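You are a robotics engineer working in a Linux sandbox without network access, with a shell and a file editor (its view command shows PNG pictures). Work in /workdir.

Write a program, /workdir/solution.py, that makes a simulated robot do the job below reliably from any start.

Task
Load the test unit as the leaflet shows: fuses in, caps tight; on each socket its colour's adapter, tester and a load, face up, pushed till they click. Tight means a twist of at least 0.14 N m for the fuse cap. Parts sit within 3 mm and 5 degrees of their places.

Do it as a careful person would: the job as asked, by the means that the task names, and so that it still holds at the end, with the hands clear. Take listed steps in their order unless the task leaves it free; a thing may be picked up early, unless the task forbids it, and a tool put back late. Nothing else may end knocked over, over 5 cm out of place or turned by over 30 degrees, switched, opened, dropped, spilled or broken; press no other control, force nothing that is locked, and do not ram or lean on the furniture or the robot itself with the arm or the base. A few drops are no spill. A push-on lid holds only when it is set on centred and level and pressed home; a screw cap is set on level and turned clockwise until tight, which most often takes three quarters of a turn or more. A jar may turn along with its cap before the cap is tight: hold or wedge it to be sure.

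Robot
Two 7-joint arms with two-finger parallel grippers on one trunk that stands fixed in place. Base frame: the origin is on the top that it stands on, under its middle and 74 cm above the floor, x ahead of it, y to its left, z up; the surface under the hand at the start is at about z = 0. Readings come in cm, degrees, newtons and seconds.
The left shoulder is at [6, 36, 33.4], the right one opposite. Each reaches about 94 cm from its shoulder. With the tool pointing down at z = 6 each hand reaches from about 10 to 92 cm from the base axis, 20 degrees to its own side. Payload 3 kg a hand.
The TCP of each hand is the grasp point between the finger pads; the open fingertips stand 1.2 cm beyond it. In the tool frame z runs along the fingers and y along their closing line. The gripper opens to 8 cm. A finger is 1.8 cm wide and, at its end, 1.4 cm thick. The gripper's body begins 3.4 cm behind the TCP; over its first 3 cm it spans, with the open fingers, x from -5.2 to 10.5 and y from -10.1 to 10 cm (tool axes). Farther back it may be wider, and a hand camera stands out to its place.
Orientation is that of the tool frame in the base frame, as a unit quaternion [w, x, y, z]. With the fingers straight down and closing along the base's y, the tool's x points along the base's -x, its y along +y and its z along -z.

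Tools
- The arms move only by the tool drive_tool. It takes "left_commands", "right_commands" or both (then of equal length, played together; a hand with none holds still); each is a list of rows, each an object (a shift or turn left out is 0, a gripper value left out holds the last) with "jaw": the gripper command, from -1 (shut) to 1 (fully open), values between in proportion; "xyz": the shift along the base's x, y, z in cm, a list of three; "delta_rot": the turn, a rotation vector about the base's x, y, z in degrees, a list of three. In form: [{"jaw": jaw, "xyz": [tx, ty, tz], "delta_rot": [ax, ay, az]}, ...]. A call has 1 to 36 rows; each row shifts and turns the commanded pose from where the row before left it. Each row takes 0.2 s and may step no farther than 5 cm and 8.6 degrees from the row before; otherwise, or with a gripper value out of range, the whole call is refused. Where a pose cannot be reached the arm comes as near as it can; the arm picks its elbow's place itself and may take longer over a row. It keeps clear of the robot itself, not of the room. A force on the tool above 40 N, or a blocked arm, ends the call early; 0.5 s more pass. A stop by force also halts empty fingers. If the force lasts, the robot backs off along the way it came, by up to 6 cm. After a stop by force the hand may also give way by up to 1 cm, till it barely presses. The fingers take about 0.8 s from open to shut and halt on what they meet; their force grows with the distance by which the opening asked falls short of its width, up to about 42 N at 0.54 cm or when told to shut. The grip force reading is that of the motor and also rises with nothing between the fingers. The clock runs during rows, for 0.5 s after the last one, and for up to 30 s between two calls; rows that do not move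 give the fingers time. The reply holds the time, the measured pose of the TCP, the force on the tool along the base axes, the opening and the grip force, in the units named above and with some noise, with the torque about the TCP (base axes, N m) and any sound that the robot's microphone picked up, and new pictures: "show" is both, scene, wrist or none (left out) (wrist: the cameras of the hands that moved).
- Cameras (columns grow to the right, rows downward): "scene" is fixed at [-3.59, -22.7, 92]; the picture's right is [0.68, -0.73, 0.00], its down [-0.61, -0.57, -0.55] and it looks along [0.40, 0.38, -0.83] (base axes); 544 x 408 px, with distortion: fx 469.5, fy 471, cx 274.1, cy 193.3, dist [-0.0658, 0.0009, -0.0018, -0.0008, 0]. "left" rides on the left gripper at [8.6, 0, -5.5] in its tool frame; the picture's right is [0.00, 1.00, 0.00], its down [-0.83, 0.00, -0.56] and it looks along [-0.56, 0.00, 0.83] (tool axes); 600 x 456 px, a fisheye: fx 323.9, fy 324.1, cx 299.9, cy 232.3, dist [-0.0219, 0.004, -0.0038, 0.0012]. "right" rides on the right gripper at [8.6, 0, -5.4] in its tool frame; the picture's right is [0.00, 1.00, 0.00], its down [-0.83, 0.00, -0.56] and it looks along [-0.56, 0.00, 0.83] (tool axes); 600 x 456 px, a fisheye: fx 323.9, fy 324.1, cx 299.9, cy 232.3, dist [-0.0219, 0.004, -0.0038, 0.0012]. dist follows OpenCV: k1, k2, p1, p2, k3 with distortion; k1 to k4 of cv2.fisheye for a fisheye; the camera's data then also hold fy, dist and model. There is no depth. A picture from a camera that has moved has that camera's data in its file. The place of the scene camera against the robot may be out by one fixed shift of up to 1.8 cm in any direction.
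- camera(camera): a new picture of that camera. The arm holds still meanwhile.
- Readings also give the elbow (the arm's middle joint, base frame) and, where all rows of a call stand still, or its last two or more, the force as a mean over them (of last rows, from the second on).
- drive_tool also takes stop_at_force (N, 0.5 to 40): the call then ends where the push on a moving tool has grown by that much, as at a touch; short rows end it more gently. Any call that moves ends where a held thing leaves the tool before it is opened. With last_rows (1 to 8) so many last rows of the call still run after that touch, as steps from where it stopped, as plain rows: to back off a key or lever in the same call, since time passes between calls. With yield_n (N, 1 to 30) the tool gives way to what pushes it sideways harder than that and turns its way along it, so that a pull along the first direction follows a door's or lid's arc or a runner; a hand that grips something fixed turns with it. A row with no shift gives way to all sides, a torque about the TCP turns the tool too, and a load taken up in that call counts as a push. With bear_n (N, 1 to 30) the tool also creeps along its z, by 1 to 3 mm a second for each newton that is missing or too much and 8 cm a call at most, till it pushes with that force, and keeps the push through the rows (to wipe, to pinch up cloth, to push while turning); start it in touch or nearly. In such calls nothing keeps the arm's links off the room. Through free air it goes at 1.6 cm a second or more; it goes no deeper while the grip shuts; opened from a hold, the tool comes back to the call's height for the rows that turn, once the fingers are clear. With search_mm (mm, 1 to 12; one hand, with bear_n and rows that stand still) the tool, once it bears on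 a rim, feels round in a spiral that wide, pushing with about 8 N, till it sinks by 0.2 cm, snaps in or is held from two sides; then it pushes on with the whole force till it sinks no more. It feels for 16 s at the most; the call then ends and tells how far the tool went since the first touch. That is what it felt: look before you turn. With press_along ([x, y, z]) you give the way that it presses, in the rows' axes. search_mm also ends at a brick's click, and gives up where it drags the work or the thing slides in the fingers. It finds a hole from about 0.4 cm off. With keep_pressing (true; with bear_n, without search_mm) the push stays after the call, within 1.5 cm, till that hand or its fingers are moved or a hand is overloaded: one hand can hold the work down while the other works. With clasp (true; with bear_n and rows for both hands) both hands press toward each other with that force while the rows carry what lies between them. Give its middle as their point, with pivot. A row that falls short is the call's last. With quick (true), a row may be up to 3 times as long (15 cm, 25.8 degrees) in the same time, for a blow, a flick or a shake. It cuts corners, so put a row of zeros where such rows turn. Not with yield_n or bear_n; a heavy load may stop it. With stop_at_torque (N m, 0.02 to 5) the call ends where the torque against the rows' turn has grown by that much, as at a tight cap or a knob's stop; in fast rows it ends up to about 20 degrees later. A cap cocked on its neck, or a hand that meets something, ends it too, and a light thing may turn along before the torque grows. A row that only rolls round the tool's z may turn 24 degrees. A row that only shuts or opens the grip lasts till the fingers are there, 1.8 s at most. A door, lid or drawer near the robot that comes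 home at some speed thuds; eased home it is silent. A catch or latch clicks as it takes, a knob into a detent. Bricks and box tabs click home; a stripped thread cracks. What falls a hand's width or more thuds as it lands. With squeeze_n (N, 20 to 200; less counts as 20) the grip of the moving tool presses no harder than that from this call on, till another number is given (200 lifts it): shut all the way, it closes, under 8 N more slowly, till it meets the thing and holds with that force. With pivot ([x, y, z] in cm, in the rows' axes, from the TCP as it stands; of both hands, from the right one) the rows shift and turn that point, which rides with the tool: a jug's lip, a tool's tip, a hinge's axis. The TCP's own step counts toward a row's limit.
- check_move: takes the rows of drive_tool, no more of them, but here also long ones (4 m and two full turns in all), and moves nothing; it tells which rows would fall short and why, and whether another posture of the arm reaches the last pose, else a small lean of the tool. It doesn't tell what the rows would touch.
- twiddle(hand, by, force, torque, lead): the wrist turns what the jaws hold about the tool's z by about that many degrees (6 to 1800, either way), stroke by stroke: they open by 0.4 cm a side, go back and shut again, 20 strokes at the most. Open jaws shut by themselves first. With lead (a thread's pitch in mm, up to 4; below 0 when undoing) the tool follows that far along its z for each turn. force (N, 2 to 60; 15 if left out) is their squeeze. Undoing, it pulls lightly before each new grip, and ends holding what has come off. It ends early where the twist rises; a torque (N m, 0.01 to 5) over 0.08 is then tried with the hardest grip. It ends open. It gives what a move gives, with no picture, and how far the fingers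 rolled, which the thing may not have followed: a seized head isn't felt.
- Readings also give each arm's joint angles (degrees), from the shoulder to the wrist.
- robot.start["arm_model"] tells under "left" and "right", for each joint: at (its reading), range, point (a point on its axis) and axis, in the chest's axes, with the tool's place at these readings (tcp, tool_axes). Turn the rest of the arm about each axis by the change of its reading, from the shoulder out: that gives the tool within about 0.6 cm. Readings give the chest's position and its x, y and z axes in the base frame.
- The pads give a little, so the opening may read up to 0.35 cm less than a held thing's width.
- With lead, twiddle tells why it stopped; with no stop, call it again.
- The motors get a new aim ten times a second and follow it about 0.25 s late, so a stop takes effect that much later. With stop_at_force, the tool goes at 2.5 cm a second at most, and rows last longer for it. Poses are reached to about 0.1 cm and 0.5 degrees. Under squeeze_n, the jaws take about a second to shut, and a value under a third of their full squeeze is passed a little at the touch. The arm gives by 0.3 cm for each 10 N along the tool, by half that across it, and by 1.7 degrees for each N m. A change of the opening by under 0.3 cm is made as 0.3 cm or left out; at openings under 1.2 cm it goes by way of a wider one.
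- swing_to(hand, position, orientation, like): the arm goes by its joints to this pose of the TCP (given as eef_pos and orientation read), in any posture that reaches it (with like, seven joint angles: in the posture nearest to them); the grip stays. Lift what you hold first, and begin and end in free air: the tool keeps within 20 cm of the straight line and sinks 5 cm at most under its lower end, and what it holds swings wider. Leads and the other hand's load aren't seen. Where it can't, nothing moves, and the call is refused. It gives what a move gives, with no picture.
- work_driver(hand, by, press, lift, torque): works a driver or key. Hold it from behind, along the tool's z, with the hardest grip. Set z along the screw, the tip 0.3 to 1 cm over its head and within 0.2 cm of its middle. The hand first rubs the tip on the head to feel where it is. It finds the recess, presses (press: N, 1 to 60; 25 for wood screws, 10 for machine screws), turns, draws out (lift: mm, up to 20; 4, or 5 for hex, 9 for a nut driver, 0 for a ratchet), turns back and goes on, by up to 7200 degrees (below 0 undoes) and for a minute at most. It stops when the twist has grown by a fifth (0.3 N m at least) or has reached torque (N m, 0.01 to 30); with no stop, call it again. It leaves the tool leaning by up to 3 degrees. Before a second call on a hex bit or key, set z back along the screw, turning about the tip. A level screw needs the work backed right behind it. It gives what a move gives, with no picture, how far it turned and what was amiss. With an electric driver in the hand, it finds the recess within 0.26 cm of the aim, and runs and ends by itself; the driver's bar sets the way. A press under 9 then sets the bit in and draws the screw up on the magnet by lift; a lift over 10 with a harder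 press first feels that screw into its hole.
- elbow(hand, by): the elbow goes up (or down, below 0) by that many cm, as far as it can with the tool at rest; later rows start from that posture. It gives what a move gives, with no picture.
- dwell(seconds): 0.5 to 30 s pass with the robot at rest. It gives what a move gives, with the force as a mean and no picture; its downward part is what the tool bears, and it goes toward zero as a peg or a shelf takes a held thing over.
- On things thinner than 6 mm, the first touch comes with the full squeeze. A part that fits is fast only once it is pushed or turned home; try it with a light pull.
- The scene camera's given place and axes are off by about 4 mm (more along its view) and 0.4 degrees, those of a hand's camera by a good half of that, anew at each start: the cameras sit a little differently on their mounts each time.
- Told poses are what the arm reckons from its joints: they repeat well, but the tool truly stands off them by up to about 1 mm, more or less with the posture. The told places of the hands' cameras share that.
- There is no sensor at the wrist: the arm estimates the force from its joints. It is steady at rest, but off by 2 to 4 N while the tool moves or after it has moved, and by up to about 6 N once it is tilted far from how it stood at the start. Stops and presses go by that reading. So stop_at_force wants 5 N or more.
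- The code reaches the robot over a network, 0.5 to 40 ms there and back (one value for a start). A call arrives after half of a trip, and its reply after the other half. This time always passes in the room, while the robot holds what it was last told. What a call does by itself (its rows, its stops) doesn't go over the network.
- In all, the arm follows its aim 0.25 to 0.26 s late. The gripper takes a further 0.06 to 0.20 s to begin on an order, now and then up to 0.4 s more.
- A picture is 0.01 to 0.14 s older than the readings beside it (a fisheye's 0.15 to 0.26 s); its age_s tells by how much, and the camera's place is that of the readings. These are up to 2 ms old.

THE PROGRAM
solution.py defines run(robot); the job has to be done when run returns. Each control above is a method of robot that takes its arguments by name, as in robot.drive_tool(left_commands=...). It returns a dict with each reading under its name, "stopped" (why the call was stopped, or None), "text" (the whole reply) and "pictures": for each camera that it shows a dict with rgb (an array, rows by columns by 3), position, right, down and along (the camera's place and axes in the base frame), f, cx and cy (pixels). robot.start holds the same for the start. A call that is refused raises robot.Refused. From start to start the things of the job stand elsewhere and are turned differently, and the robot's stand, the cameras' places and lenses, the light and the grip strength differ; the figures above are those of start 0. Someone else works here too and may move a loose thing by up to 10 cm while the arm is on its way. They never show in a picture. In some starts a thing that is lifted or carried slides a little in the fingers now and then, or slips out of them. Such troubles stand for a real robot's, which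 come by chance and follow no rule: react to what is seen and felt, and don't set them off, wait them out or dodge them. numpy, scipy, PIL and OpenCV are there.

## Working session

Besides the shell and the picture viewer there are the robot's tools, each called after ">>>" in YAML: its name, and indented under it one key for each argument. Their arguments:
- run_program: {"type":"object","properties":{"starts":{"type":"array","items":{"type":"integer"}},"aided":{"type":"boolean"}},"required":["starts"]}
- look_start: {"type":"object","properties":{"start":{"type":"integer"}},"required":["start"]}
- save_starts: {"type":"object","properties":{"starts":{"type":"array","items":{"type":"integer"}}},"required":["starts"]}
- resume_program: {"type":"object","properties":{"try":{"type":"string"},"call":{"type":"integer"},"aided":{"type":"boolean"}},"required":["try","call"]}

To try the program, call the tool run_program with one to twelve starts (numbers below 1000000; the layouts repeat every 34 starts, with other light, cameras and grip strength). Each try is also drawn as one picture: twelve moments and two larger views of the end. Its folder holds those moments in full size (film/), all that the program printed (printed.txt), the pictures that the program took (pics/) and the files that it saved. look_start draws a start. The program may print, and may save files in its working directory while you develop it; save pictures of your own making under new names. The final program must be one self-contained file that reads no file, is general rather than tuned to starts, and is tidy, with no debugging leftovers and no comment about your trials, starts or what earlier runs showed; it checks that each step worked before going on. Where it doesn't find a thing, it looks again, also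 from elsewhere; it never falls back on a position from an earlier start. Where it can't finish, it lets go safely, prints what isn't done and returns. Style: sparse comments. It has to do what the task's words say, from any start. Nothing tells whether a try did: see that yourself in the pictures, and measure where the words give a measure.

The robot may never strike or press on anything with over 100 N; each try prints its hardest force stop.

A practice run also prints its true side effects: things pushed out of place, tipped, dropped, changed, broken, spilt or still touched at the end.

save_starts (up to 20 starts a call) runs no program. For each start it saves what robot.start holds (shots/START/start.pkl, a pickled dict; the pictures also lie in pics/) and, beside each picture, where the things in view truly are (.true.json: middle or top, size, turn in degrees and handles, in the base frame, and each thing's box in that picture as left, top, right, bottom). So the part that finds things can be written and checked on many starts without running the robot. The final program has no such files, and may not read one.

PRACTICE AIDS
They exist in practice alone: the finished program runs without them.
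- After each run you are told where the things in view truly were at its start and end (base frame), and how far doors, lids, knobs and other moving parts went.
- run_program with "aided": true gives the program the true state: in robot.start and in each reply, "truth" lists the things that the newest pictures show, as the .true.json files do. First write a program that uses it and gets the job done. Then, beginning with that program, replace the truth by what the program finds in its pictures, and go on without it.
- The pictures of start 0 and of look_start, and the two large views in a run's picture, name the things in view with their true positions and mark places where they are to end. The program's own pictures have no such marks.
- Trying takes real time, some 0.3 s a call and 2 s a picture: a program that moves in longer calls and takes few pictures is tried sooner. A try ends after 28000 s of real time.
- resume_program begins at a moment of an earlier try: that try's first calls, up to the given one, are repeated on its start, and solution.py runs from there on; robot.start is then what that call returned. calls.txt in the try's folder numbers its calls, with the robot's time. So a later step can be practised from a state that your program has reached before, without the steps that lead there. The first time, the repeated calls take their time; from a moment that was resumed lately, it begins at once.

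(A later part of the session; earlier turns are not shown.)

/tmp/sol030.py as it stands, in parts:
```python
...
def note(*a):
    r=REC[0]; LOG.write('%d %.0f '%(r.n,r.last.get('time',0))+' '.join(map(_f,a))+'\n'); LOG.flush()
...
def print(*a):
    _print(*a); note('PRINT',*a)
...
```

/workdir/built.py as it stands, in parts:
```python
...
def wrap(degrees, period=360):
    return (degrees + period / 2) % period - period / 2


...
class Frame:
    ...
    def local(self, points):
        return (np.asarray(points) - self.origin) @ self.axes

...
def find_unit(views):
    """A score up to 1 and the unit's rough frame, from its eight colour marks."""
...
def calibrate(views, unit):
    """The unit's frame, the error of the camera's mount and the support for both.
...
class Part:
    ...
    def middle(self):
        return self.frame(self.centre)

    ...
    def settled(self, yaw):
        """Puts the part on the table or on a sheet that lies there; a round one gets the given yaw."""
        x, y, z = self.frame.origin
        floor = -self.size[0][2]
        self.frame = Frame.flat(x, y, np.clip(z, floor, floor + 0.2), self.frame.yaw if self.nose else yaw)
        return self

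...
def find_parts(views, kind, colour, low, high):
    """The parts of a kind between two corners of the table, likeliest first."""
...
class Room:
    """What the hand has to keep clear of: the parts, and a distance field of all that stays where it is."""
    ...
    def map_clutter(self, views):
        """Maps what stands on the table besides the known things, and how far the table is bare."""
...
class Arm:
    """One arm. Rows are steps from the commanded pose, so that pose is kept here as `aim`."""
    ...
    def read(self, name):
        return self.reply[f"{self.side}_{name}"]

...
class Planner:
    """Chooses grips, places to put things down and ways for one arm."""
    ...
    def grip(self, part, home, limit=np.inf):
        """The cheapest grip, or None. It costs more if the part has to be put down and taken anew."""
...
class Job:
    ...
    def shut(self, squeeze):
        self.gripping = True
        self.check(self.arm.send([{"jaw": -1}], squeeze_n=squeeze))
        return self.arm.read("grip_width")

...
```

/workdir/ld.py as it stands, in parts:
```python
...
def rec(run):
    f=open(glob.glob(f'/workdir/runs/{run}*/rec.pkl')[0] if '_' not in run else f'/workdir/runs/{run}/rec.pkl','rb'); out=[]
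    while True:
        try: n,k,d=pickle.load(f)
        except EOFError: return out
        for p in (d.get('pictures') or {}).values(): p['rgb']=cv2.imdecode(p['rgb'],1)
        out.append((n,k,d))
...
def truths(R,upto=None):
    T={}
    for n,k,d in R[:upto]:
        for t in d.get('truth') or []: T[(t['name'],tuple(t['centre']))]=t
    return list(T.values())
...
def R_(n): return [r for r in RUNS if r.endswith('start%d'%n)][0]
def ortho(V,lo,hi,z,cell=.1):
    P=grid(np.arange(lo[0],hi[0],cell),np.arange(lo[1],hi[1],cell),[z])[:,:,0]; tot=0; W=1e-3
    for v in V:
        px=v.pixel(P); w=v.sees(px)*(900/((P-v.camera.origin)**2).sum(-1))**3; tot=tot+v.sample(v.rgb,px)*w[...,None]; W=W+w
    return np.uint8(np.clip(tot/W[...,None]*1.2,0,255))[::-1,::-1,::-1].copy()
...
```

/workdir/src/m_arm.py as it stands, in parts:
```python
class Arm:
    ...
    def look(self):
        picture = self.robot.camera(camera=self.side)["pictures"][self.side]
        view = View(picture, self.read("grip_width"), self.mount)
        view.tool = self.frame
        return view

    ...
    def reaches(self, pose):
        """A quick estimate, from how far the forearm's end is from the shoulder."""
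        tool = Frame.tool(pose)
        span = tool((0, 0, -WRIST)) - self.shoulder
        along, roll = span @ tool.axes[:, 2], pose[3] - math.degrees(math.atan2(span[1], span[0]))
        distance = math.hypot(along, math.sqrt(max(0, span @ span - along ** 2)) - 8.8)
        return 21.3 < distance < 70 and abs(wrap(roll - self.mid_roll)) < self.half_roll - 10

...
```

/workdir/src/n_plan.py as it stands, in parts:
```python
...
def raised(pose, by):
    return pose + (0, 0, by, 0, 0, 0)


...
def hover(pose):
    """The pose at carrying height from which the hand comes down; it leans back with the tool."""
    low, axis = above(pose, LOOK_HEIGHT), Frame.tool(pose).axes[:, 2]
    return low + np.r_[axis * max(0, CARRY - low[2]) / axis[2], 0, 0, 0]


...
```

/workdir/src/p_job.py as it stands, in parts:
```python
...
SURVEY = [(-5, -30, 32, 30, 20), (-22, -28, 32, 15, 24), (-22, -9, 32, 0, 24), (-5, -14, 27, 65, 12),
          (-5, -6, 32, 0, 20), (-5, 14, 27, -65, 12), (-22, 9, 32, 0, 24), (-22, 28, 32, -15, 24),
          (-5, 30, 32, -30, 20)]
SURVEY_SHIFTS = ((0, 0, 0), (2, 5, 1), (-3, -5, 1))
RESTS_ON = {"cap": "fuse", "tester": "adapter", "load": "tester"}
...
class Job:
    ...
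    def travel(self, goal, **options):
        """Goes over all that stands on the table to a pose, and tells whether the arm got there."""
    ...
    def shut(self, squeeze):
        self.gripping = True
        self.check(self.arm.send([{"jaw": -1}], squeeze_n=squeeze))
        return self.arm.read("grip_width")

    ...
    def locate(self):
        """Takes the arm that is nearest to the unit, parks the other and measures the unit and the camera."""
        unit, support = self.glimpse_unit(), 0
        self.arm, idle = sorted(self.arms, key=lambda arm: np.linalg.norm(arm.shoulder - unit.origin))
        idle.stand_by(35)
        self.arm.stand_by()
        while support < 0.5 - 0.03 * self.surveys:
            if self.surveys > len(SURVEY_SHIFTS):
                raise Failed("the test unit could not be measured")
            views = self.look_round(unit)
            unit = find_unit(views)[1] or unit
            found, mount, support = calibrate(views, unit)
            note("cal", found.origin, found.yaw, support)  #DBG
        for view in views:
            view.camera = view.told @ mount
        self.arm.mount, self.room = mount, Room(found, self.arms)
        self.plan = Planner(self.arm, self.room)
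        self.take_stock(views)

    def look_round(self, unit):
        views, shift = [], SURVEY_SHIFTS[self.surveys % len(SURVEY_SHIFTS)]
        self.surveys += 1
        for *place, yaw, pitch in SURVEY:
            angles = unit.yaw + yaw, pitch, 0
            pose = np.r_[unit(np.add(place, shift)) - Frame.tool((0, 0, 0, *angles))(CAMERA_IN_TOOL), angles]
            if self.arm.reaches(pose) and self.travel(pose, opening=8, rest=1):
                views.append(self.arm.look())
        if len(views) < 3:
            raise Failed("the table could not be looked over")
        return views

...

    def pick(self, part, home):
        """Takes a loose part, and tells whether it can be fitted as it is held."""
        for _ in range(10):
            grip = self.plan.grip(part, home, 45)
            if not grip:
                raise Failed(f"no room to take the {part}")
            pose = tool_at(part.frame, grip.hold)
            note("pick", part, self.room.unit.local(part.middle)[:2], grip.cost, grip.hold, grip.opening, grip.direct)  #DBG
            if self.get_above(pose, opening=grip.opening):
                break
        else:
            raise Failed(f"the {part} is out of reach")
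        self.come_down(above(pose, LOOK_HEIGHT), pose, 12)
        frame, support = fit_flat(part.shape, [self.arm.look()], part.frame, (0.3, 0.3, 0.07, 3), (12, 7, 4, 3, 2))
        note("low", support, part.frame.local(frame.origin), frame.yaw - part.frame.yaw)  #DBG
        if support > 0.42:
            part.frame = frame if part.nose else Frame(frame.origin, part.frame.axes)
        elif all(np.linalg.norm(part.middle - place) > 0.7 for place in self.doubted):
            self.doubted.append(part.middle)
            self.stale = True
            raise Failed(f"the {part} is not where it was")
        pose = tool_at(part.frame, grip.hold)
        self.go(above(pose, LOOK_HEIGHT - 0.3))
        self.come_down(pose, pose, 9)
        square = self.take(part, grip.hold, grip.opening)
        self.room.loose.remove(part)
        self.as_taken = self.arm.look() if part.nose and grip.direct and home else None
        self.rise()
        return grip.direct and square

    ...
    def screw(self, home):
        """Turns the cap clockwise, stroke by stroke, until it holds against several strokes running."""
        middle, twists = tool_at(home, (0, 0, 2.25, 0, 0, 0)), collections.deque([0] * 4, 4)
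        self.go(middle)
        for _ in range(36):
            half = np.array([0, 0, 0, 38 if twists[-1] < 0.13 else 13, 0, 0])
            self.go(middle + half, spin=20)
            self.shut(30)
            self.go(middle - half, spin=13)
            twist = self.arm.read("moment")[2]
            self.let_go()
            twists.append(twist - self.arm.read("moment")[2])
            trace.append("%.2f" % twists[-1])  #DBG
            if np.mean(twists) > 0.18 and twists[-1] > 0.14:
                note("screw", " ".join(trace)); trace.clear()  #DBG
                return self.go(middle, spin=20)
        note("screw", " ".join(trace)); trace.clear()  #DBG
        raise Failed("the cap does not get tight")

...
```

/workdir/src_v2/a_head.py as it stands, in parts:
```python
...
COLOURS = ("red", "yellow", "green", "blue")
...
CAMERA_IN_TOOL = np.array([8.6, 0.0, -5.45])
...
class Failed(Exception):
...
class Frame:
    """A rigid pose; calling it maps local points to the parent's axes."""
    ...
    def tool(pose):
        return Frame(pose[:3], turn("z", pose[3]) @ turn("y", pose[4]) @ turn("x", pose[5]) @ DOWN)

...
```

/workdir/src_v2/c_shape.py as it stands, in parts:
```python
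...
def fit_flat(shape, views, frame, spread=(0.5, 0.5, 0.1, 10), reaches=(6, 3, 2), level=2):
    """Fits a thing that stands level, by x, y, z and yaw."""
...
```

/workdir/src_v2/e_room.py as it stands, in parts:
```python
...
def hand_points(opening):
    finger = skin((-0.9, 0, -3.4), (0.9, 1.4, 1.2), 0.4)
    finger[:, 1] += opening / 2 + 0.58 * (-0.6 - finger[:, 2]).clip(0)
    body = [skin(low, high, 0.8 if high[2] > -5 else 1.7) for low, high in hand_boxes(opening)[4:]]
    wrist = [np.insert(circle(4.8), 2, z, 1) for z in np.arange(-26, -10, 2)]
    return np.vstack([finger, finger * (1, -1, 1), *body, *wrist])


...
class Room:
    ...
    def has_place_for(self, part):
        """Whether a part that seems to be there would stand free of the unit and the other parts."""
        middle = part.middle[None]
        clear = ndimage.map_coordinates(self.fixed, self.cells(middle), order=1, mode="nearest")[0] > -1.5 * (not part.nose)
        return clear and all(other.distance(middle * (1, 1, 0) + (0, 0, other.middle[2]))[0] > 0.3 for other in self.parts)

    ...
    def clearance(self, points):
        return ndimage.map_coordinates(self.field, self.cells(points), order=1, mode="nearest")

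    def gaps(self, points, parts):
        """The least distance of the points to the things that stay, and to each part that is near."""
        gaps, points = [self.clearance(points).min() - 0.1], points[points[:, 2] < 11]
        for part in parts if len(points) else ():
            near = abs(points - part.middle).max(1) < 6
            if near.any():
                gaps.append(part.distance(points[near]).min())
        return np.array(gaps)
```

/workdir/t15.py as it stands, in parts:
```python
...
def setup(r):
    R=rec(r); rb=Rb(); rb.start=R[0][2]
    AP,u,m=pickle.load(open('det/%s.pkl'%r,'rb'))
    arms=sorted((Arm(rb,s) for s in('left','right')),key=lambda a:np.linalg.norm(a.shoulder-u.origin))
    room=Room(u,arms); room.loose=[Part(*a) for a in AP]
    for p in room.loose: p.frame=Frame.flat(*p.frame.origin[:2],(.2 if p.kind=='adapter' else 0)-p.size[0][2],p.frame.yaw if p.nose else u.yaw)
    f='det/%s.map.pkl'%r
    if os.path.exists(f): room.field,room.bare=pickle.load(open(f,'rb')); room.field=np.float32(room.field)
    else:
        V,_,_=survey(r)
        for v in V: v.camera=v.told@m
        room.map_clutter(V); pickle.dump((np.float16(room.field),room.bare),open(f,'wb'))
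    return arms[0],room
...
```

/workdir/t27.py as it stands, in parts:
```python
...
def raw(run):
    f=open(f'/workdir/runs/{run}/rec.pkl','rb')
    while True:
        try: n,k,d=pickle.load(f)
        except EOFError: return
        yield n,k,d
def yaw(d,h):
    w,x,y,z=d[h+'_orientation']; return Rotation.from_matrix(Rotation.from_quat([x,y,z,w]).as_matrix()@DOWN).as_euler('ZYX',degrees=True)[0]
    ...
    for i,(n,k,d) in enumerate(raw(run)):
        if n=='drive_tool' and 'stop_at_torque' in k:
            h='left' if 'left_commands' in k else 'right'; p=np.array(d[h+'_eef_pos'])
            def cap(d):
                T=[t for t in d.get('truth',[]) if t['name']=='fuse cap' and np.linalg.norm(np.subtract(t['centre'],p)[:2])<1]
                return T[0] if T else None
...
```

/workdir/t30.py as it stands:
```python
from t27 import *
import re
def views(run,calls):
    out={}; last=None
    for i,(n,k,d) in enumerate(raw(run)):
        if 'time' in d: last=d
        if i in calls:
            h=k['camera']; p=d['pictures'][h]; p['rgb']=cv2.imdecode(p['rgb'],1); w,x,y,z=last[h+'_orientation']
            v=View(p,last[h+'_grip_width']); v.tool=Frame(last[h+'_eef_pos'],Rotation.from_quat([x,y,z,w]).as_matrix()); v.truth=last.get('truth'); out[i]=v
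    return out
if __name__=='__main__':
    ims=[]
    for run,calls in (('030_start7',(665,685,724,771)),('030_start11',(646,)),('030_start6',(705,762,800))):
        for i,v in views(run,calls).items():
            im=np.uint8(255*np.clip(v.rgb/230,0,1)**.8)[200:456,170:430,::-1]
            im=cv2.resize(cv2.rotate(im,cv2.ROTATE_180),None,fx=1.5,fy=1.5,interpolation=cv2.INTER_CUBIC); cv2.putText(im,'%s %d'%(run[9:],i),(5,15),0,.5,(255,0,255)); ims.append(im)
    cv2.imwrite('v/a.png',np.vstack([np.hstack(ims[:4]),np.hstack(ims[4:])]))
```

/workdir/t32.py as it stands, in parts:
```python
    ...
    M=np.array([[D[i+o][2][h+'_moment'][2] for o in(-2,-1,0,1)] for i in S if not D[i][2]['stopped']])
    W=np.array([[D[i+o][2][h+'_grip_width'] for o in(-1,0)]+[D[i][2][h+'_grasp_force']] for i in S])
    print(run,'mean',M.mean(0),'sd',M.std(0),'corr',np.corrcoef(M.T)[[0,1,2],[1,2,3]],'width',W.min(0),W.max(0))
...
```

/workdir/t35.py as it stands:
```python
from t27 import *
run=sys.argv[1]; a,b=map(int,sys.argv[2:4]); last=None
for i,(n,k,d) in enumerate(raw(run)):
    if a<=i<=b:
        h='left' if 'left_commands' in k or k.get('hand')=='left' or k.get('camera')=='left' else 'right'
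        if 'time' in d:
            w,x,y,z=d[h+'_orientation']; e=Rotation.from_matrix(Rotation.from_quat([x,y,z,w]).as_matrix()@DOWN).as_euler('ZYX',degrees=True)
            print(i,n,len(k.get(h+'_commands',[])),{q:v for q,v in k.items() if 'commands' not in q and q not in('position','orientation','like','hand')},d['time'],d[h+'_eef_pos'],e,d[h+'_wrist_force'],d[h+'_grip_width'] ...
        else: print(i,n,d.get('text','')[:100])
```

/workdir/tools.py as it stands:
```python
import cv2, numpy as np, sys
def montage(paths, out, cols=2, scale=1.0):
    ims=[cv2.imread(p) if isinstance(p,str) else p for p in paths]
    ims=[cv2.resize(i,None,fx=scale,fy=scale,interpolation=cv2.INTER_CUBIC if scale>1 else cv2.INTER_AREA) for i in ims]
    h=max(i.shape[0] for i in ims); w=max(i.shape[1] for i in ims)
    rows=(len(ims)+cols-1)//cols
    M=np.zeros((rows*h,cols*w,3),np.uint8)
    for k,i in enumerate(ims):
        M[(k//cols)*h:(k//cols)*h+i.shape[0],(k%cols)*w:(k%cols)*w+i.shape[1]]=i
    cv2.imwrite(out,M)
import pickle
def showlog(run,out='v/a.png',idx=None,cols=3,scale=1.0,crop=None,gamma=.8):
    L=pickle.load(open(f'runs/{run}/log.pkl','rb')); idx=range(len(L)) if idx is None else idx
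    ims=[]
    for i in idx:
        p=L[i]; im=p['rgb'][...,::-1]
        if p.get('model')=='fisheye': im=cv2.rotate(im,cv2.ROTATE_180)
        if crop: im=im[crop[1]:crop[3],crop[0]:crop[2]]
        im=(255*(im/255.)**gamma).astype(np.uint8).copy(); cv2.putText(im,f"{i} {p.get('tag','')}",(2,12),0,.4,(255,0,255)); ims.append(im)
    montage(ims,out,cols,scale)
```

```bash
cd /workdir && cat > t40.py <<'E'
from t27 import *
for run in sys.argv[1:]:
    D=[(n,k,{a:v for a,v in d.items() if a not in('pictures','text')}) for n,k,d in raw(run)]
    cur=None; line=[]; tot=0
    for i in range(2,len(D)-1):
        n,k,d=D[i]
        if n!='drive_tool' or 'squeeze_n' not in D[i-1][1]: continue
        h='left' if 'left_commands' in k else 'right'; p=np.array(d[h+'_eef_pos']); last=D[i-1][2]
        if not 7.5<p[2]<9.5: continue
        def cap(d):
            T=[t for t in d.get('truth',[]) if t['name']=='fuse cap' and np.linalg.norm(np.subtract(t['centre'],p)[:2])<1]
            return T[0] if T else None
        a,b=cap(last),cap(d)
        if cur!=round(p[1]/3): print(' '.join(line[:45]),'TOT',tot); line=['%s y%.0f F%.0f:'%(run,p[1],d[h+'_grasp_force'])]; cur=round(p[1]/3); tot=0
        dc=wrap(a['yaw']-b['yaw']) if a and b else np.nan; tot+=dc
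        line.append('%.0f/%.0f:%.2f'%(wrap(yaw(last,h)-yaw(d,h)),dc,d[h+'_moment'][2]-D[i+1][2][h+'_moment'][2]))
    print(' '.join(line[:45]),'TOT',tot)
E
python3 t40.py 034_start12 034_start9
```

```text
 TOT 0
034_start12 y-9 F29: 76/76:0.02 76/76:-0.02 76/77:0.04 76/76:0.00 76/76:0.01 77/77:0.13 26/26:-0.03 76/76:0.05 76/76:-0.03 76/76:0.00 77/76:0.06 76/76:-0.03 76/76:-0.04 76/76:-0.05 76/62:0.16 26/0:0.06 76/0:0.10 76/0:0.09 76/0:0.10 76/0:0.16 26/0:0.08 76/0:0.11 76/0:0.17 26/0:0.05 76/0:0.08 76/0:0.09 76/0:0.10 76/0:0.07 76/0:0.09 76/0:0.10 76/0:0.08 76/0:0.19 26/0:0.08 76/0:0.08 76/0:0.08 76/0:0.09 76/0:0.07 76/0:0.16 25/0:0.06 76/0:0.07 76/0:0.11 76/0:0.07 76/0:0.08 76/0:0.11 TOT 1078.0
034_start12 y-16 F29: 76/nan:-0.01 76/nan:-0.05 75/nan:-0.04 76/nan:0.05 76/nan:-0.01 76/nan:0.05 76/nan:-0.03 76/nan:0.05 76/nan:0.02 76/nan:0.08 76/nan:0.03 76/nan:-0.02 76/nan:-0.02 76/nan:0.10 76/nan:0.31 26/nan:0.17 25/nan:0.14 26/nan:0.21 TOT nan
034_start12 y-24 F29: 77/76:0.04 76/76:0.01 76/76:0.00 76/76:-0.01 76/76:0.02 76/77:-0.04 76/76:-0.06 76/76:-0.05 76/76:-0.08 76/76:0.04 76/76:0.04 76/76:0.00 76/76:-0.02 76/76:-0.05 76/31:0.18 25/1:0.14 26/0:0.13 25/1:0.14 26/1:0.16 26/0:0.14 26/1:0.15 26/1:0.14 26/1:0.16 26/1:0.22 26/1:0.15 26/1:0.11 75/0:0.17 26/1:0.15 26/0:0.14 26/1:0.13 26/0:0.11 76/0:0.18 26/1:0.16 26/1:0.04 76/0:0.22 25/1:0.15 76/0:0.17 26/1:0.12 76/0:0.13 26/0:0.12 76/0:0.19 26/1:0.12 76/0:0.15 26/1:0.06 TOT 1134.0
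034_start12 y-31 F29: 76/76:0.02 76/76:0.04 76/76:-0.04 76/76:-0.04 76/76:-0.02 76/76:0.02 75/75:-0.03 76/76:-0.05 76/76:0.07 76/76:-0.02 76/76:0.12 76/77:0.03 76/76:0.01 76/76:0.07 76/18:0.25 25/1:0.19 26/0:0.16 26/0:0.15 TOT 1083.0
 TOT 0
034_start9 y-9 F28: 76/nan:-0.01 76/nan:0.13 26/nan:-0.07 76/nan:-0.03 76/nan:0.04 76/nan:0.00 76/nan:-0.04 76/nan:-0.11 76/nan:-0.17 76/nan:-0.02 76/nan:0.04 76/nan:-0.04 76/nan:0.02 76/nan:0.10 76/nan:0.34 26/nan:0.16 26/nan:0.21 TOT nan
034_start9 y-16 F28: 76/77:0.00 76/76:-0.01 76/76:-0.07 76/76:-0.04 76/76:0.03 76/76:0.03 76/76:-0.03 76/76:0.03 76/76:0.02 76/76:0.03 76/76:0.08 76/76:-0.01 76/76:-0.01 76/76:0.07 76/13:0.17 26/0:0.13 26/0:0.14 26/0:0.10 76/0:0.02 76/0:0.16 26/0:0.13 26/0:0.23 26/0:0.14 26/0:0.10 76/0:0.00 76/0:0.31 26/0:0.08 76/0:0.21 26/0:0.06 76/0:0.29 26/0:0.12 76/0:0.21 26/0:0.12 76/0:0.04 76/0:0.11 76/0:0.12 76/0:0.13 26/0:0.15 26/0:0.10 76/0:0.22 26/0:-0.08 76/0:0.13 26/0:0.14 26/0:0.10 TOT 1078.0
034_start9 y-24 F28: 77/77:-0.01 76/76:0.08 76/77:-0.01 76/76:-0.01 76/76:-0.05 76/76:0.01 76/77:-0.29 76/77:-0.07 76/76:-0.04 77/77:-0.03 76/76:0.24 26/26:0.00 76/77:0.00 76/76:0.07 76/63:0.13 26/0:0.10 76/0:0.13 26/0:0.06 76/0:-0.01 76/0:0.15 26/0:0.10 76/0:0.13 26/0:0.04 76/0:0.11 76/0:0.10 76/0:0.06 76/0:0.05 76/0:0.11 76/0:0.09 76/0:0.09 76/0:0.12 76/0:0.15 26/0:0.05 76/0:0.10 76/0:0.14 26/0:0.02 76/0:0.12 76/0:0.17 26/0:0.08 76/0:0.20 26/0:0.08 76/0:0.10 76/0:0.15 26/0:0.07 TOT 1083.0
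```

```bash
cd /workdir && sed -n 186,196p runs/034_start12/calls.txt | cut -c1-200; cp solution.py /tmp/sol_dev.py; cat > solution.py <<'E'
import numpy as np
def run(robot):
    def go(rows,**k): return robot.drive_tool(right_commands=rows,**k)
    def rot(*a): return [{'delta_rot':[0,0,x]} for x in a]
    r=robot.start; print(r['right_eef_pos'],r['right_orientation'],r['right_grip_width'])
    w=r['right_grip_width']
    if w<3: w=3.8; go([{'jaw':w/4-1}])
    for name,rows,sq in (('fast',[13,13],30),('end3',[10,10,3,3],30),('end21',[10,10,3,2,1],30),('slow3',[3]*4,30),('slow1',[1]*4,30),('one3',[3],30),('end21-42',[10,10,3,2,1],42),('fast42',[13,13],42)):
        out=[]
        for _ in range(6):
            go([{'jaw':-1}],squeeze_n=sq)
            a=go(rot(*[-x for x in rows])); b=go([{'jaw':w/4-1}]); go(rot(*rows))
            out.append('%.2f(%.2f)'%(a['right_moment'][2]-b['right_moment'][2],b['right_moment'][2]))
        print(name,a['right_grasp_force'],' '.join(out),a.get('heard') or '')
E
```

```text
186 267.5 s drive_tool
187 268.6 s drive_tool
188 269.9 s drive_tool
189 271.0 s drive_tool
190 271.9 s drive_tool
191 273.0 s drive_tool
192 274.1 s drive_tool
193 275.9 s drive_tool
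194 277.2 s drive_tool
195 278.5 s drive_tool
196 279.6 s drive_tool
```

```bash
cd /workdir && python3 t35.py 034_start12 188 194 | cut -c1-150
```

```text
188 drive_tool 1 {'squeeze_n': 30} 269.9 [49.64, -8.75, 8.56] [13.1  -0.01  0.11] [-1.0, 3.2, 1.1] 2.69 [ 14.  21.  17. 134. -13.  26.  28.] [23.59, -
189 drive_tool 3 {} 271.0 [49.63, -8.73, 8.58] [-12.97   0.     0.  ] [-1.1, 1.6, 0.8] 2.69 [ 19.  20.  12. 134.  -9.  26.  52.] [23.0, -28.3, 60.2]  
190 drive_tool 1 {} 271.9 [49.63, -8.74, 8.57] [-12.97   0.     0.  ] [-0.6, 1.3, 0.4] 3.67 [ 19.  20.  12. 134.  -9.  26.  52.] [23.0, -28.3, 60.2]  
191 drive_tool 3 {} 273.0 [49.65, -8.68, 8.57] [38.17  0.07 -0.22] [-0.1, 0.4, 0.0] 3.67 [  8.  22.  22. 134. -18.  27.   7.] [24.21, -30.29, 59.88]  
192 drive_tool 1 {'squeeze_n': 30} 274.1 [49.68, -8.73, 8.56] [38.17  0.07 -0.22] [0.2, 0.4, 0.1] 2.69 [  8.  22.  22. 134. -18.  27.   7.] [24.21, -3
193 drive_tool 6 {} 275.9 [49.67, -8.72, 8.56] [-37.81   0.11  -0.04] [-0.6, 1.7, 0.1] 2.73 [ 23.  20.   8. 134.  -6.  26.  74.] [22.59, -27.62, 60.22
194 drive_tool 1 {} 277.2 [49.67, -8.72, 8.55] [-37.81   0.11  -0.04] [-0.8, 1.0, 0.0] 3.71 [ 23.  20.   8. 134.  -6.  26.  74.] [22.71, -27.59, 60.19
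```

>>> resume_program:
  try: "034_start12"
  call: 191

```text
start 12: the program ran to its end; ended at 485 s after 192 calls; force stops 0; side effects: none; picture: runs/035_start12/film.png
truly, at the start (base frame, cm): cartridge fuse middle [17.8, -17.7, 1.9], turned 166.0 degrees; cartridge fuse middle [38.6, 14.6, 1.9], turned -30.0 degrees; cartridge fuse middle [20.4, -32.5, 1.9], turned 128.0 degrees; cartridge fuse middle [16.9, -14.4, 1.9], turned -3.0 degrees; power adapter middle [38.4, 0.0, 1.6], turned -85.0 degrees; usb tester middle [23.3, -52.2, 0.8], turned -103.0 degrees; load resistor middle [19.8, -42.7, 1.0], turned -83.0 degrees; fuse cap middle [8.3, -15.5, 1.4], turned 21.0 degrees; power adapter middle [29.7, 0.6, 1.6], turned -92.0 degrees; usb tester middle [15.8, -25.5, 0.8], turned -113.0 degrees; load resistor middle [39.2, -48.6, 1.0], turned -106.0 degrees; fuse cap middle [32.6, -16.9, 1.4], turned 74.0 degrees; power adapter middle [38.7, 6.4, 1.6], turned -92.0 degrees; usb tester middle [30.2, -45.3, 0.8], turned -110.0 degrees; load resistor middle [37.8, -32.3, 1.0], turned -98.0 degrees; fuse cap middle [41.6, -25.0, 1.4], turned -22.0 degrees
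truly, at the end (base frame, cm): cartridge fuse middle [49.7, -23.8, 6.1], turned 137.0 degrees; cartridge fuse middle [49.7, -8.7, 6.1], turned -59.0 degrees; cartridge fuse middle [49.7, -31.2, 6.1], turned 146.0 degrees; cartridge fuse middle [49.7, -16.3, 6.1], turned -78.0 degrees; power adapter middle [38.4, 0.0, 1.6], turned -85.0 degrees; usb tester middle [23.3, -52.2, 0.8], turned -103.0 degrees; load resistor middle [19.8, -42.7, 1.0], turned -83.0 degrees; fuse cap middle [8.3, -15.5, 1.4], turned 21.0 degrees; power adapter middle [29.7, 0.6, 1.6], turned -92.0 degrees; usb tester middle [15.8, -25.5, 0.8], turned -113.0 degrees; load resistor middle [39.2, -48.6, 1.0], turned -106.0 degrees; fuse cap middle [49.7, -8.7, 7.2], turned 29.0 degrees; power adapter middle [38.7, 6.4, 1.6], turned -92.0 degrees; usb tester middle [30.2, -45.3, 0.8], turned -110.0 degrees; load resistor middle [37.8, -32.3, 1.0], turned -98.0 degrees; fuse cap middle [41.6, -25.0, 1.4], turned -22.0 degrees
[49.64, -8.69, 8.58] [0.001, -0.327, 0.945, -0.002] 3.67
fast 28.9 0.38(0.10) 0.31(-0.02) 0.24(0.12) 0.40(-0.03) 0.32(0.07) 0.32(0.02) 
end3 28.8 0.41(0.07) 0.30(0.08) 0.24(0.11) 0.32(0.06) 0.44(0.07) 0.44(0.00) 
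end21 29.5 0.42(0.06) 0.48(-0.03) 0.40(-0.01) 0.44(-0.03) 0.40(0.12) 0.47(0.03) 
slow3 30.6 0.22(0.06) 0.23(0.14) 0.22(0.04) 0.22(-0.08) 0.20(0.02) 0.20(0.03) 
slow1 29.9 0.34(-0.03) 0.35(0.08) 0.28(0.05) 0.30(0.15) 0.40(-0.12) 0.28(0.14) 
one3 29.5 0.30(0.16) 0.31(-0.01) 0.34(0.01) 0.32(0.01) 0.37(0.03) 0.36(0.03) 
end21-42 37.5 0.41(0.11) 0.48(-0.08) 0.38(0.04) 0.38(0.05) 0.45(0.11) 0.43(0.04) 
fast42 37.1 0.30(0.01) 0.33(0.07) 0.38(0.05) 0.43(0.19) 0.43(0.06) 0.54(0.09)
```

```bash
cd /workdir && python3 - <<'E'
def cut(f,a,b,new):
    s=open(f).read(); i=s.index(a); j=s.index(b,i); open(f,'w').write(s[:i]+new+s[j:])
cut('src/p_job.py','        for _ in range(36):\n            half','            twist = self','''        for stroke in range(40):
            self.go(middle + (0, 0, 0, 38, 0, 0), spin=20)
            self.shut(30)
            self.go(middle - (0, 0, 0, 40 - 10 * (stroke % 3), 0, 0), spin=13)  # the twist varies over the knurls
''')
s=open('src/p_job.py').read(); s=s.replace('if np.mean(twists) > 0.18 and twists[-1] > 0.14:','if np.mean(twists) > 0.17:'); open('src/p_job.py','w').write(s)
E
cat > t41.py <<'E'
from t30 import *
class Rb: pass
def replay(run,calls,first=None):
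    "room as take_stock would make it from the given camera calls"
    R=[]
    for i,r in enumerate(raw(run)):
        if i==0: rb=Rb(); rb.start=r[2]
        if r[0]=='camera' and r[1]['camera']!='scene': R.append(i)
        if i>max(calls): break
    V=list(views(run,R[:9]).values())
    u=find_unit(V)[1]; u,m,sup=calibrate(V,u)
    arms=sorted((Arm(rb,s) for s in('left','right')),key=lambda a:np.linalg.norm(a.shoulder-u.origin))
    W=list(views(run,[i for i in R if calls[0]<=i<=calls[1]]).values())
    for v in W: v.camera=v.told@m
    return arms,u,m,W
if __name__=='__main__':
    arms,u,m,W=replay('034_start9',(21,38))
    room=Room(u,arms); corners=u.origin[:2]+((-42,-45),(22,45))
    for p in find_parts(W,'fuse',None,*corners)[:6]: print(p.score,p.middle,u.local(p.middle))
    room.loose=[p.settled(0) for k in('fuse','cap') for p in find_parts(W,k,None,*corners)[:4]]
    room.map_clutter(W); pl=Planner(arms[0],room)
    for p in room.loose[:4]:
        g=pl.grip(p,None); print(p.middle,g)
    h=np.zeros(room.field.shape[:2])
    for l,z in enumerate(room.zs): h[room.field[:,:,l]<0]=z
    im=cv2.applyColorMap(np.uint8(np.clip(h*20,0,255)),cv2.COLORMAP_JET)[::-1,::-1]
    o=ortho(W,room.low[:2],room.low[:2]+np.array(h.shape)*.35-.01,1.5,.35)
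    cv2.imwrite('v/a.png',cv2.resize(np.hstack([im,o]),None,fx=2,fy=2))
E
python3 t41.py
```

```text
0.8783085156907928 [ 24.82 -22.19   1.94] [-20.15  -2.07   1.94]
0.7962112191500645 [ 37.39 -25.99   1.97] [-7.58 -5.87  1.97]
0.6929002458618925 [ 43.78 -11.48   1.96] [-1.2   8.64  1.96]
0.5352663267213874 [  6.69 -24.66   1.82] [-38.28  -4.54   1.82]
0.4318187758472506 [  3.11 -26.65   1.95] [-41.86  -6.54   1.95]
0.42433856164049183 [ 21.54 -63.81   1.89] [-23.42 -43.69   1.89]
[ 24.82 -22.19   1.94] Grip(cost=np.float64(2.0228024265628095), hold=array([ 0. ,  0. ,  3.4, 90. , 25. ,  0. ]), opening=2.5, direct=True)
[ 37.39 -25.99   1.97] Grip(cost=np.float64(1.1213424072675386), hold=array([ 0. ,  0. ,  3.4, 15. ,  0. ,  0. ]), opening=2.5, direct=True)
[ 43.78 -11.48   1.96] Grip(cost=np.float64(2.4474502120759616), hold=array([-0.5, -0. ,  3.4,  0. ,  0. ,  0. ]), opening=2.5, direct=True)
[  6.69 -24.66   1.9 ] Grip(cost=np.float64(48.05482394445184), hold=array([ 0.13,  0.48,  2.3 , 75.  , 60.  ,  0.  ]), opening=2.2, direct=False)
```

View /workdir/v/a.png

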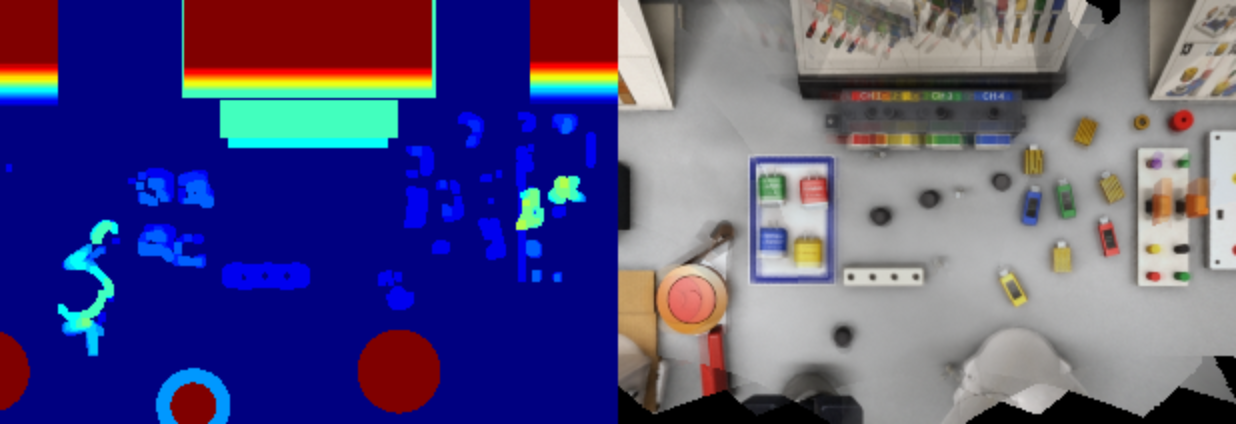

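```bash
cd /workdir && python3 - <<'E'
from ld import *
for n in (8,9,17,20,24,27,30,33):
    r=R_(n); R=rec(r); T=truths(R)
    AP,u,m=pickle.load(open('det/%s.pkl'%r,'rb'))
    for a in AP:
        p=Part(*a); d=min(np.linalg.norm(p.middle[:2]-(6,s*36)) for s in(-1,1))
        if d<15: print(n,p.kind,p.middle,'%.2f d %.1f'%(p.score,d),u.origin,[t['centre'] for t in T if np.linalg.norm(np.subtract(t['centre'],p.middle))<2])
E
grep -n "" runs/030_start9/log.txt | sed -n 1,3p;  grep -E "pick fuse|low|unreach|PRINT" runs/030_start9/log.txt | head -30 | cut -c1-140
```

```text
8 cap [16.94 38.96  1.42] 0.99 d 11.3 [44.85 19.88  0.  ] [[17.1, 39.1, 1.4]]
9 fuse [  6.23 -24.3    1.93] 0.74 d 11.7 [ 45.   -20.11   0.  ] [[6.3, -24.1, 1.9]]
9 tester [ 20.2  -35.36   0.79] 0.71 d 14.2 [ 45.   -20.11   0.  ] [[20.8, -35.0, 0.8]]
17 load [ 17.53 -34.74   1.05] 0.79 d 11.6 [ 45.05 -19.85   0.  ] [[18.0, -34.9, 1.0]]
20 fuse [16.78 29.83  1.99] 0.87 d 12.4 [44.94 20.04  0.  ] [[16.8, 29.9, 1.9]]
24 fuse [ 15.29 -29.84   1.89] 0.92 d 11.1 [ 45.08 -19.99   0.  ] [[15.3, -29.8, 1.9]]
27 tester [ 18.77 -34.73   0.83] 0.74 d 12.8 [ 45.06 -19.92   0.  ] [[19.3, -34.7, 0.8]]
30 tester [ 17.21 -43.01   0.78] 0.72 d 13.2 [ 45.16 -19.98   0.  ] [[17.7, -42.9, 0.8]]
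33 tester [ 17.96 -32.84   0.99] 0.73 d 12.4 [ 44.89 -19.93   0.  ] [[18.7, -32.9, 0.8]]
1:0 0 unit 0.75 [44.8 -20 0]
2:20 24 cal [44.96 -20.12 0] -0.16 0.57
3:20 24 stock 19 {('fuse', None): 1}
38 66 pick fuse [-7.58 -5.87] 1.17 [0 0 3.4 15 0 0] 2.50 True
42 86 low 0.93 [-0.08 0.09 0.01] -0.05
58 105 pick fuse [-20.16 -2.13] 2.00 [0 0 3.4 90 25 0] 2.50 True
63 113 low 0.81 [-0.07 -0.07 -0.01] 0.01
79 135 pick fuse [-1.18 8.68] 2.93 [-0.5 0 3.4 0 0 0] 2.50 True
83 140 low 0.93 [-0.04 0.08 0.01] -0.00
99 162 pick fuse [-38.63 -4.35] 7.59 [0 0 3.4 45 55 0] 2.50 False
101 164 unreachable [6.32 -24.37 3.43 44.84 55 0]
101 164 pick fuse [-38.63 -4.35] 7.67 [0 0 3.4 60 65 0] 2.50 False
103 165 unreachable [6.32 -24.37 3.43 59.84 65 0]
103 165 pick fuse [-38.63 -4.35] 7.72 [0 0 3.4 75 55 0] 2.50 False
106 168 unreachable [6.32 -24.37 3.43 74.84 55 0]
106 168 pick fuse [-38.63 -4.35] 7.73 [0 0 3.4 45 65 0] 2.50 False
108 170 unreachable [6.32 -24.37 3.43 44.84 65 0]
108 170 pick fuse [-38.63 -4.35] 7.75 [0 0 3.4 60 55 0] 2.50 False
110 171 unreachable [6.32 -24.37 3.43 59.84 55 0]
110 171 pick fuse [-38.63 -4.35] 7.83 [0 0 3.4 30 65 0] 2.50 False
112 172 unreachable [6.32 -24.37 3.43 29.84 65 0]
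112 172 PRINT blue channel, fuse: the fuse is out of reach
112 172 pick fuse [-38.63 -4.35] 8.34 [0 0 3.9 45 55 0] 2.50 False
114 174 unreachable [6.32 -24.37 3.93 44.84 55 0]
114 174 pick fuse [-38.63 -4.35] 8.42 [0 0 3.9 60 65 0] 2.50 False
116 175 unreachable [6.32 -24.37 3.93 59.84 65 0]
116 175 pick fuse [-38.63 -4.35] 8.47 [0 0 3.9 75 55 0] 2.50 False
118 176 unreachable [6.32 -24.37 3.93 74.84 55 0]
118 176 pick fuse [-38.63 -4.35] 8.48 [0 0 3.9 45 65 0] 2.50 False
120 178 unreachable [6.32 -24.37 3.93 44.84 65 0]
120 178 pick fuse [-38.63 -4.35] 8.50 [0 0 3.9 60 55 0] 2.50 False
122 179 unreachable [6.32 -24.37 3.93 59.84 55 0]
122 179 pick fuse [-38.63 -4.35] 8.58 [0 0 3.9 30 65 0] 2.50 False
```

```bash
cd /workdir && cat > ed.py <<'E'
def sub(f,a,b,n=1):
    s=open(f).read(); assert s.count(a)>=1,(f,a); assert n!=1 or s.count(a)==1,(f,a,s.count(a)); open(f,'w').write(s.replace(a,b))
def cut(f,a,b,new):
    s=open(f).read(); i=s.index(a); j=s.index(b,i); open(f,'w').write(s[:i]+new+s[j:])
H='src/a_head.py'; B='src/b_view.py'; C='src/c_shape.py'; D='src/d_parts.py'; E='src/e_room.py'; A='src/m_arm.py'; P='src/n_plan.py'; J='src/p_job.py'
E
python3 - <<'X'
from ed import *
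sub(J,'''SURVEY_SHIFTS = ''','''NEAR_SURVEY = [(-26, y, 27, -y, 48) for y in (28, 14, 0, -14, -28)]
LOW_SURVEY = [(x, y, 24, 0, 15) for x in (-18, -3) for y in (-34, -17, 0, 17, 34)]
SURVEY_SHIFTS = ''')
sub(J,'''            views = self.look_round(unit)
''','''            views = self.look_round(unit, SURVEY)
''')
cut(J,'    def look_round(self, unit):','    def pick(self','''    def look_from(self, poses):
        return [self.arm.look() for pose in poses
                if self.arm.reaches(pose) and (not self.room or self.room.is_clear(pose))
                and self.travel(pose, opening=8, rest=1)]

    def look_round(self, unit, places):
        poses, shift = [], SURVEY_SHIFTS[self.surveys % len(SURVEY_SHIFTS)]
        self.surveys += 1
        for *place, yaw, pitch in places:
            angles = unit.yaw + yaw, pitch, 0
            poses.append(np.r_[unit(np.add(place, shift)) - Frame.tool((0, 0, 0, *angles))(CAMERA_IN_TOOL), angles])
        views = self.look_from(poses)
        if len(views) < 3 and places is SURVEY:
            raise Failed("the table could not be looked over")
        return views

    def take_stock(self, views=()):
        """Finds the parts that are not fitted yet; where some are missing, it looks from more places."""
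        room = self.room
        for places in ([] if views else SURVEY, NEAR_SURVEY, LOW_SURVEY):
            views = [*views, *self.look_round(room.unit, places)]
            wanted = collections.Counter(
                (kind, COLOURS[channel] if kind in ("adapter", "tester") else None)
                for kind in KINDS for channel in range(4) if (kind, channel) not in room.fitted)
            corners = room.unit.origin[:2] + ((-46, -48), (22, 48))
            found = [part for sort in wanted for part in find_parts(views, *sort, *corners)]
            room.loose = []
            for part in sorted(found, key=lambda part: -part.score):
                if part.score > 0.52 and wanted[part.kind, part.colour] and room.has_place_for(part):
                    wanted[part.kind, part.colour] -= 1
                    room.loose.append(part.settled(room.unit.yaw))
            room.map_clutter(views)
            self.stale = False
            note("stock", len(room.loose), dict(+wanted), min(part.score for part in room.loose or [Part("cap", None, None)]))  #DBG
            if not wanted.total():
                return

    def look_closer(self, part):
        x, y, _ = part.middle - self.arm.shoulder
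        poses = [np.r_[part.middle, math.degrees(math.atan2(y, x)) + yaw, pitch, 0]
                 for pitch, yaw in ((45, -30), (45, 30), (10, 30), (10, -30))]
        views = self.look_from([raised(hover(pose), 1) for pose in poses])
        if views:
            self.measure(part, views, (0.5, 0.5, 0.1, 4))

    def measure(self, part, views, spread):
        """Corrects the place of a loose part, and tells whether it was seen there."""
        frame, support = fit_flat(part.shape, views, part.frame, spread, (12, 7, 4, 3, 2))
        note("low", len(views), support, part.frame.local(frame.origin), frame.yaw - part.frame.yaw)  #DBG
        if support > 0.42:
            part.frame = frame if part.nose else Frame(frame.origin, part.frame.axes)
        return support > 0.42

''')
sub(J,'''        for _ in range(10):
            grip = self.plan.grip(part, home, 45)''','''        if not self.plan.grip(part, home, 10):
            self.look_closer(part)
        for _ in range(10):
            grip = self.plan.grip(part, home, 45)''')
cut(J,'''        frame, support = fit_flat(part.shape, [self.arm.look()]''','''            self.doubted.append''','''        seen = self.measure(part, [self.arm.look()], (0.3, 0.3, 0.07, 3))
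        if not seen and all(np.linalg.norm(part.middle - place) > 0.7 for place in self.doubted):
''')
sub(E,'''    def gaps(self''','''    def is_clear(self, pose):
        return self.clearance(Frame.tool(pose)(hand_points(8.0))).min() > 1

    def gaps(self''')
X
python3 mk.py full.py; python3 - <<'E'
from t41 import *
arms,u,m,W=replay('034_start9',(21,38))
room=Room(u,arms); room.map_clutter(W)
for S in (SURVEY,NEAR_SURVEY,LOW_SURVEY):
  for shift in SURVEY_SHIFTS:
    out=[]
    for *place,yaw,pitch in S:
        a=u.yaw+yaw,pitch,0; pose=np.r_[u(np.add(place,shift))-Frame.tool((0,0,0,*a))(CAMERA_IN_TOOL),a]
        out.append('%d%d'%(arms[0].reaches(pose),room.is_clear(pose)))
    print(out)
E
```

```text
1485 lines
['11', '11', '11', '11', '11', '11', '11', '11', '11']
['11', '11', '11', '11', '11', '11', '11', '11', '11']
['11', '11', '11', '11', '11', '11', '11', '11', '11']
['11', '11', '11', '11', '11']
['11', '11', '11', '11', '11']
['11', '11', '11', '10', '01']
['11', '11', '11', '11', '11', '11', '11', '11', '11', '11']
['11', '11', '11', '11', '11', '11', '11', '11', '11', '11']
['11', '11', '11', '11', '11', '11', '11', '11', '11', '11']
```

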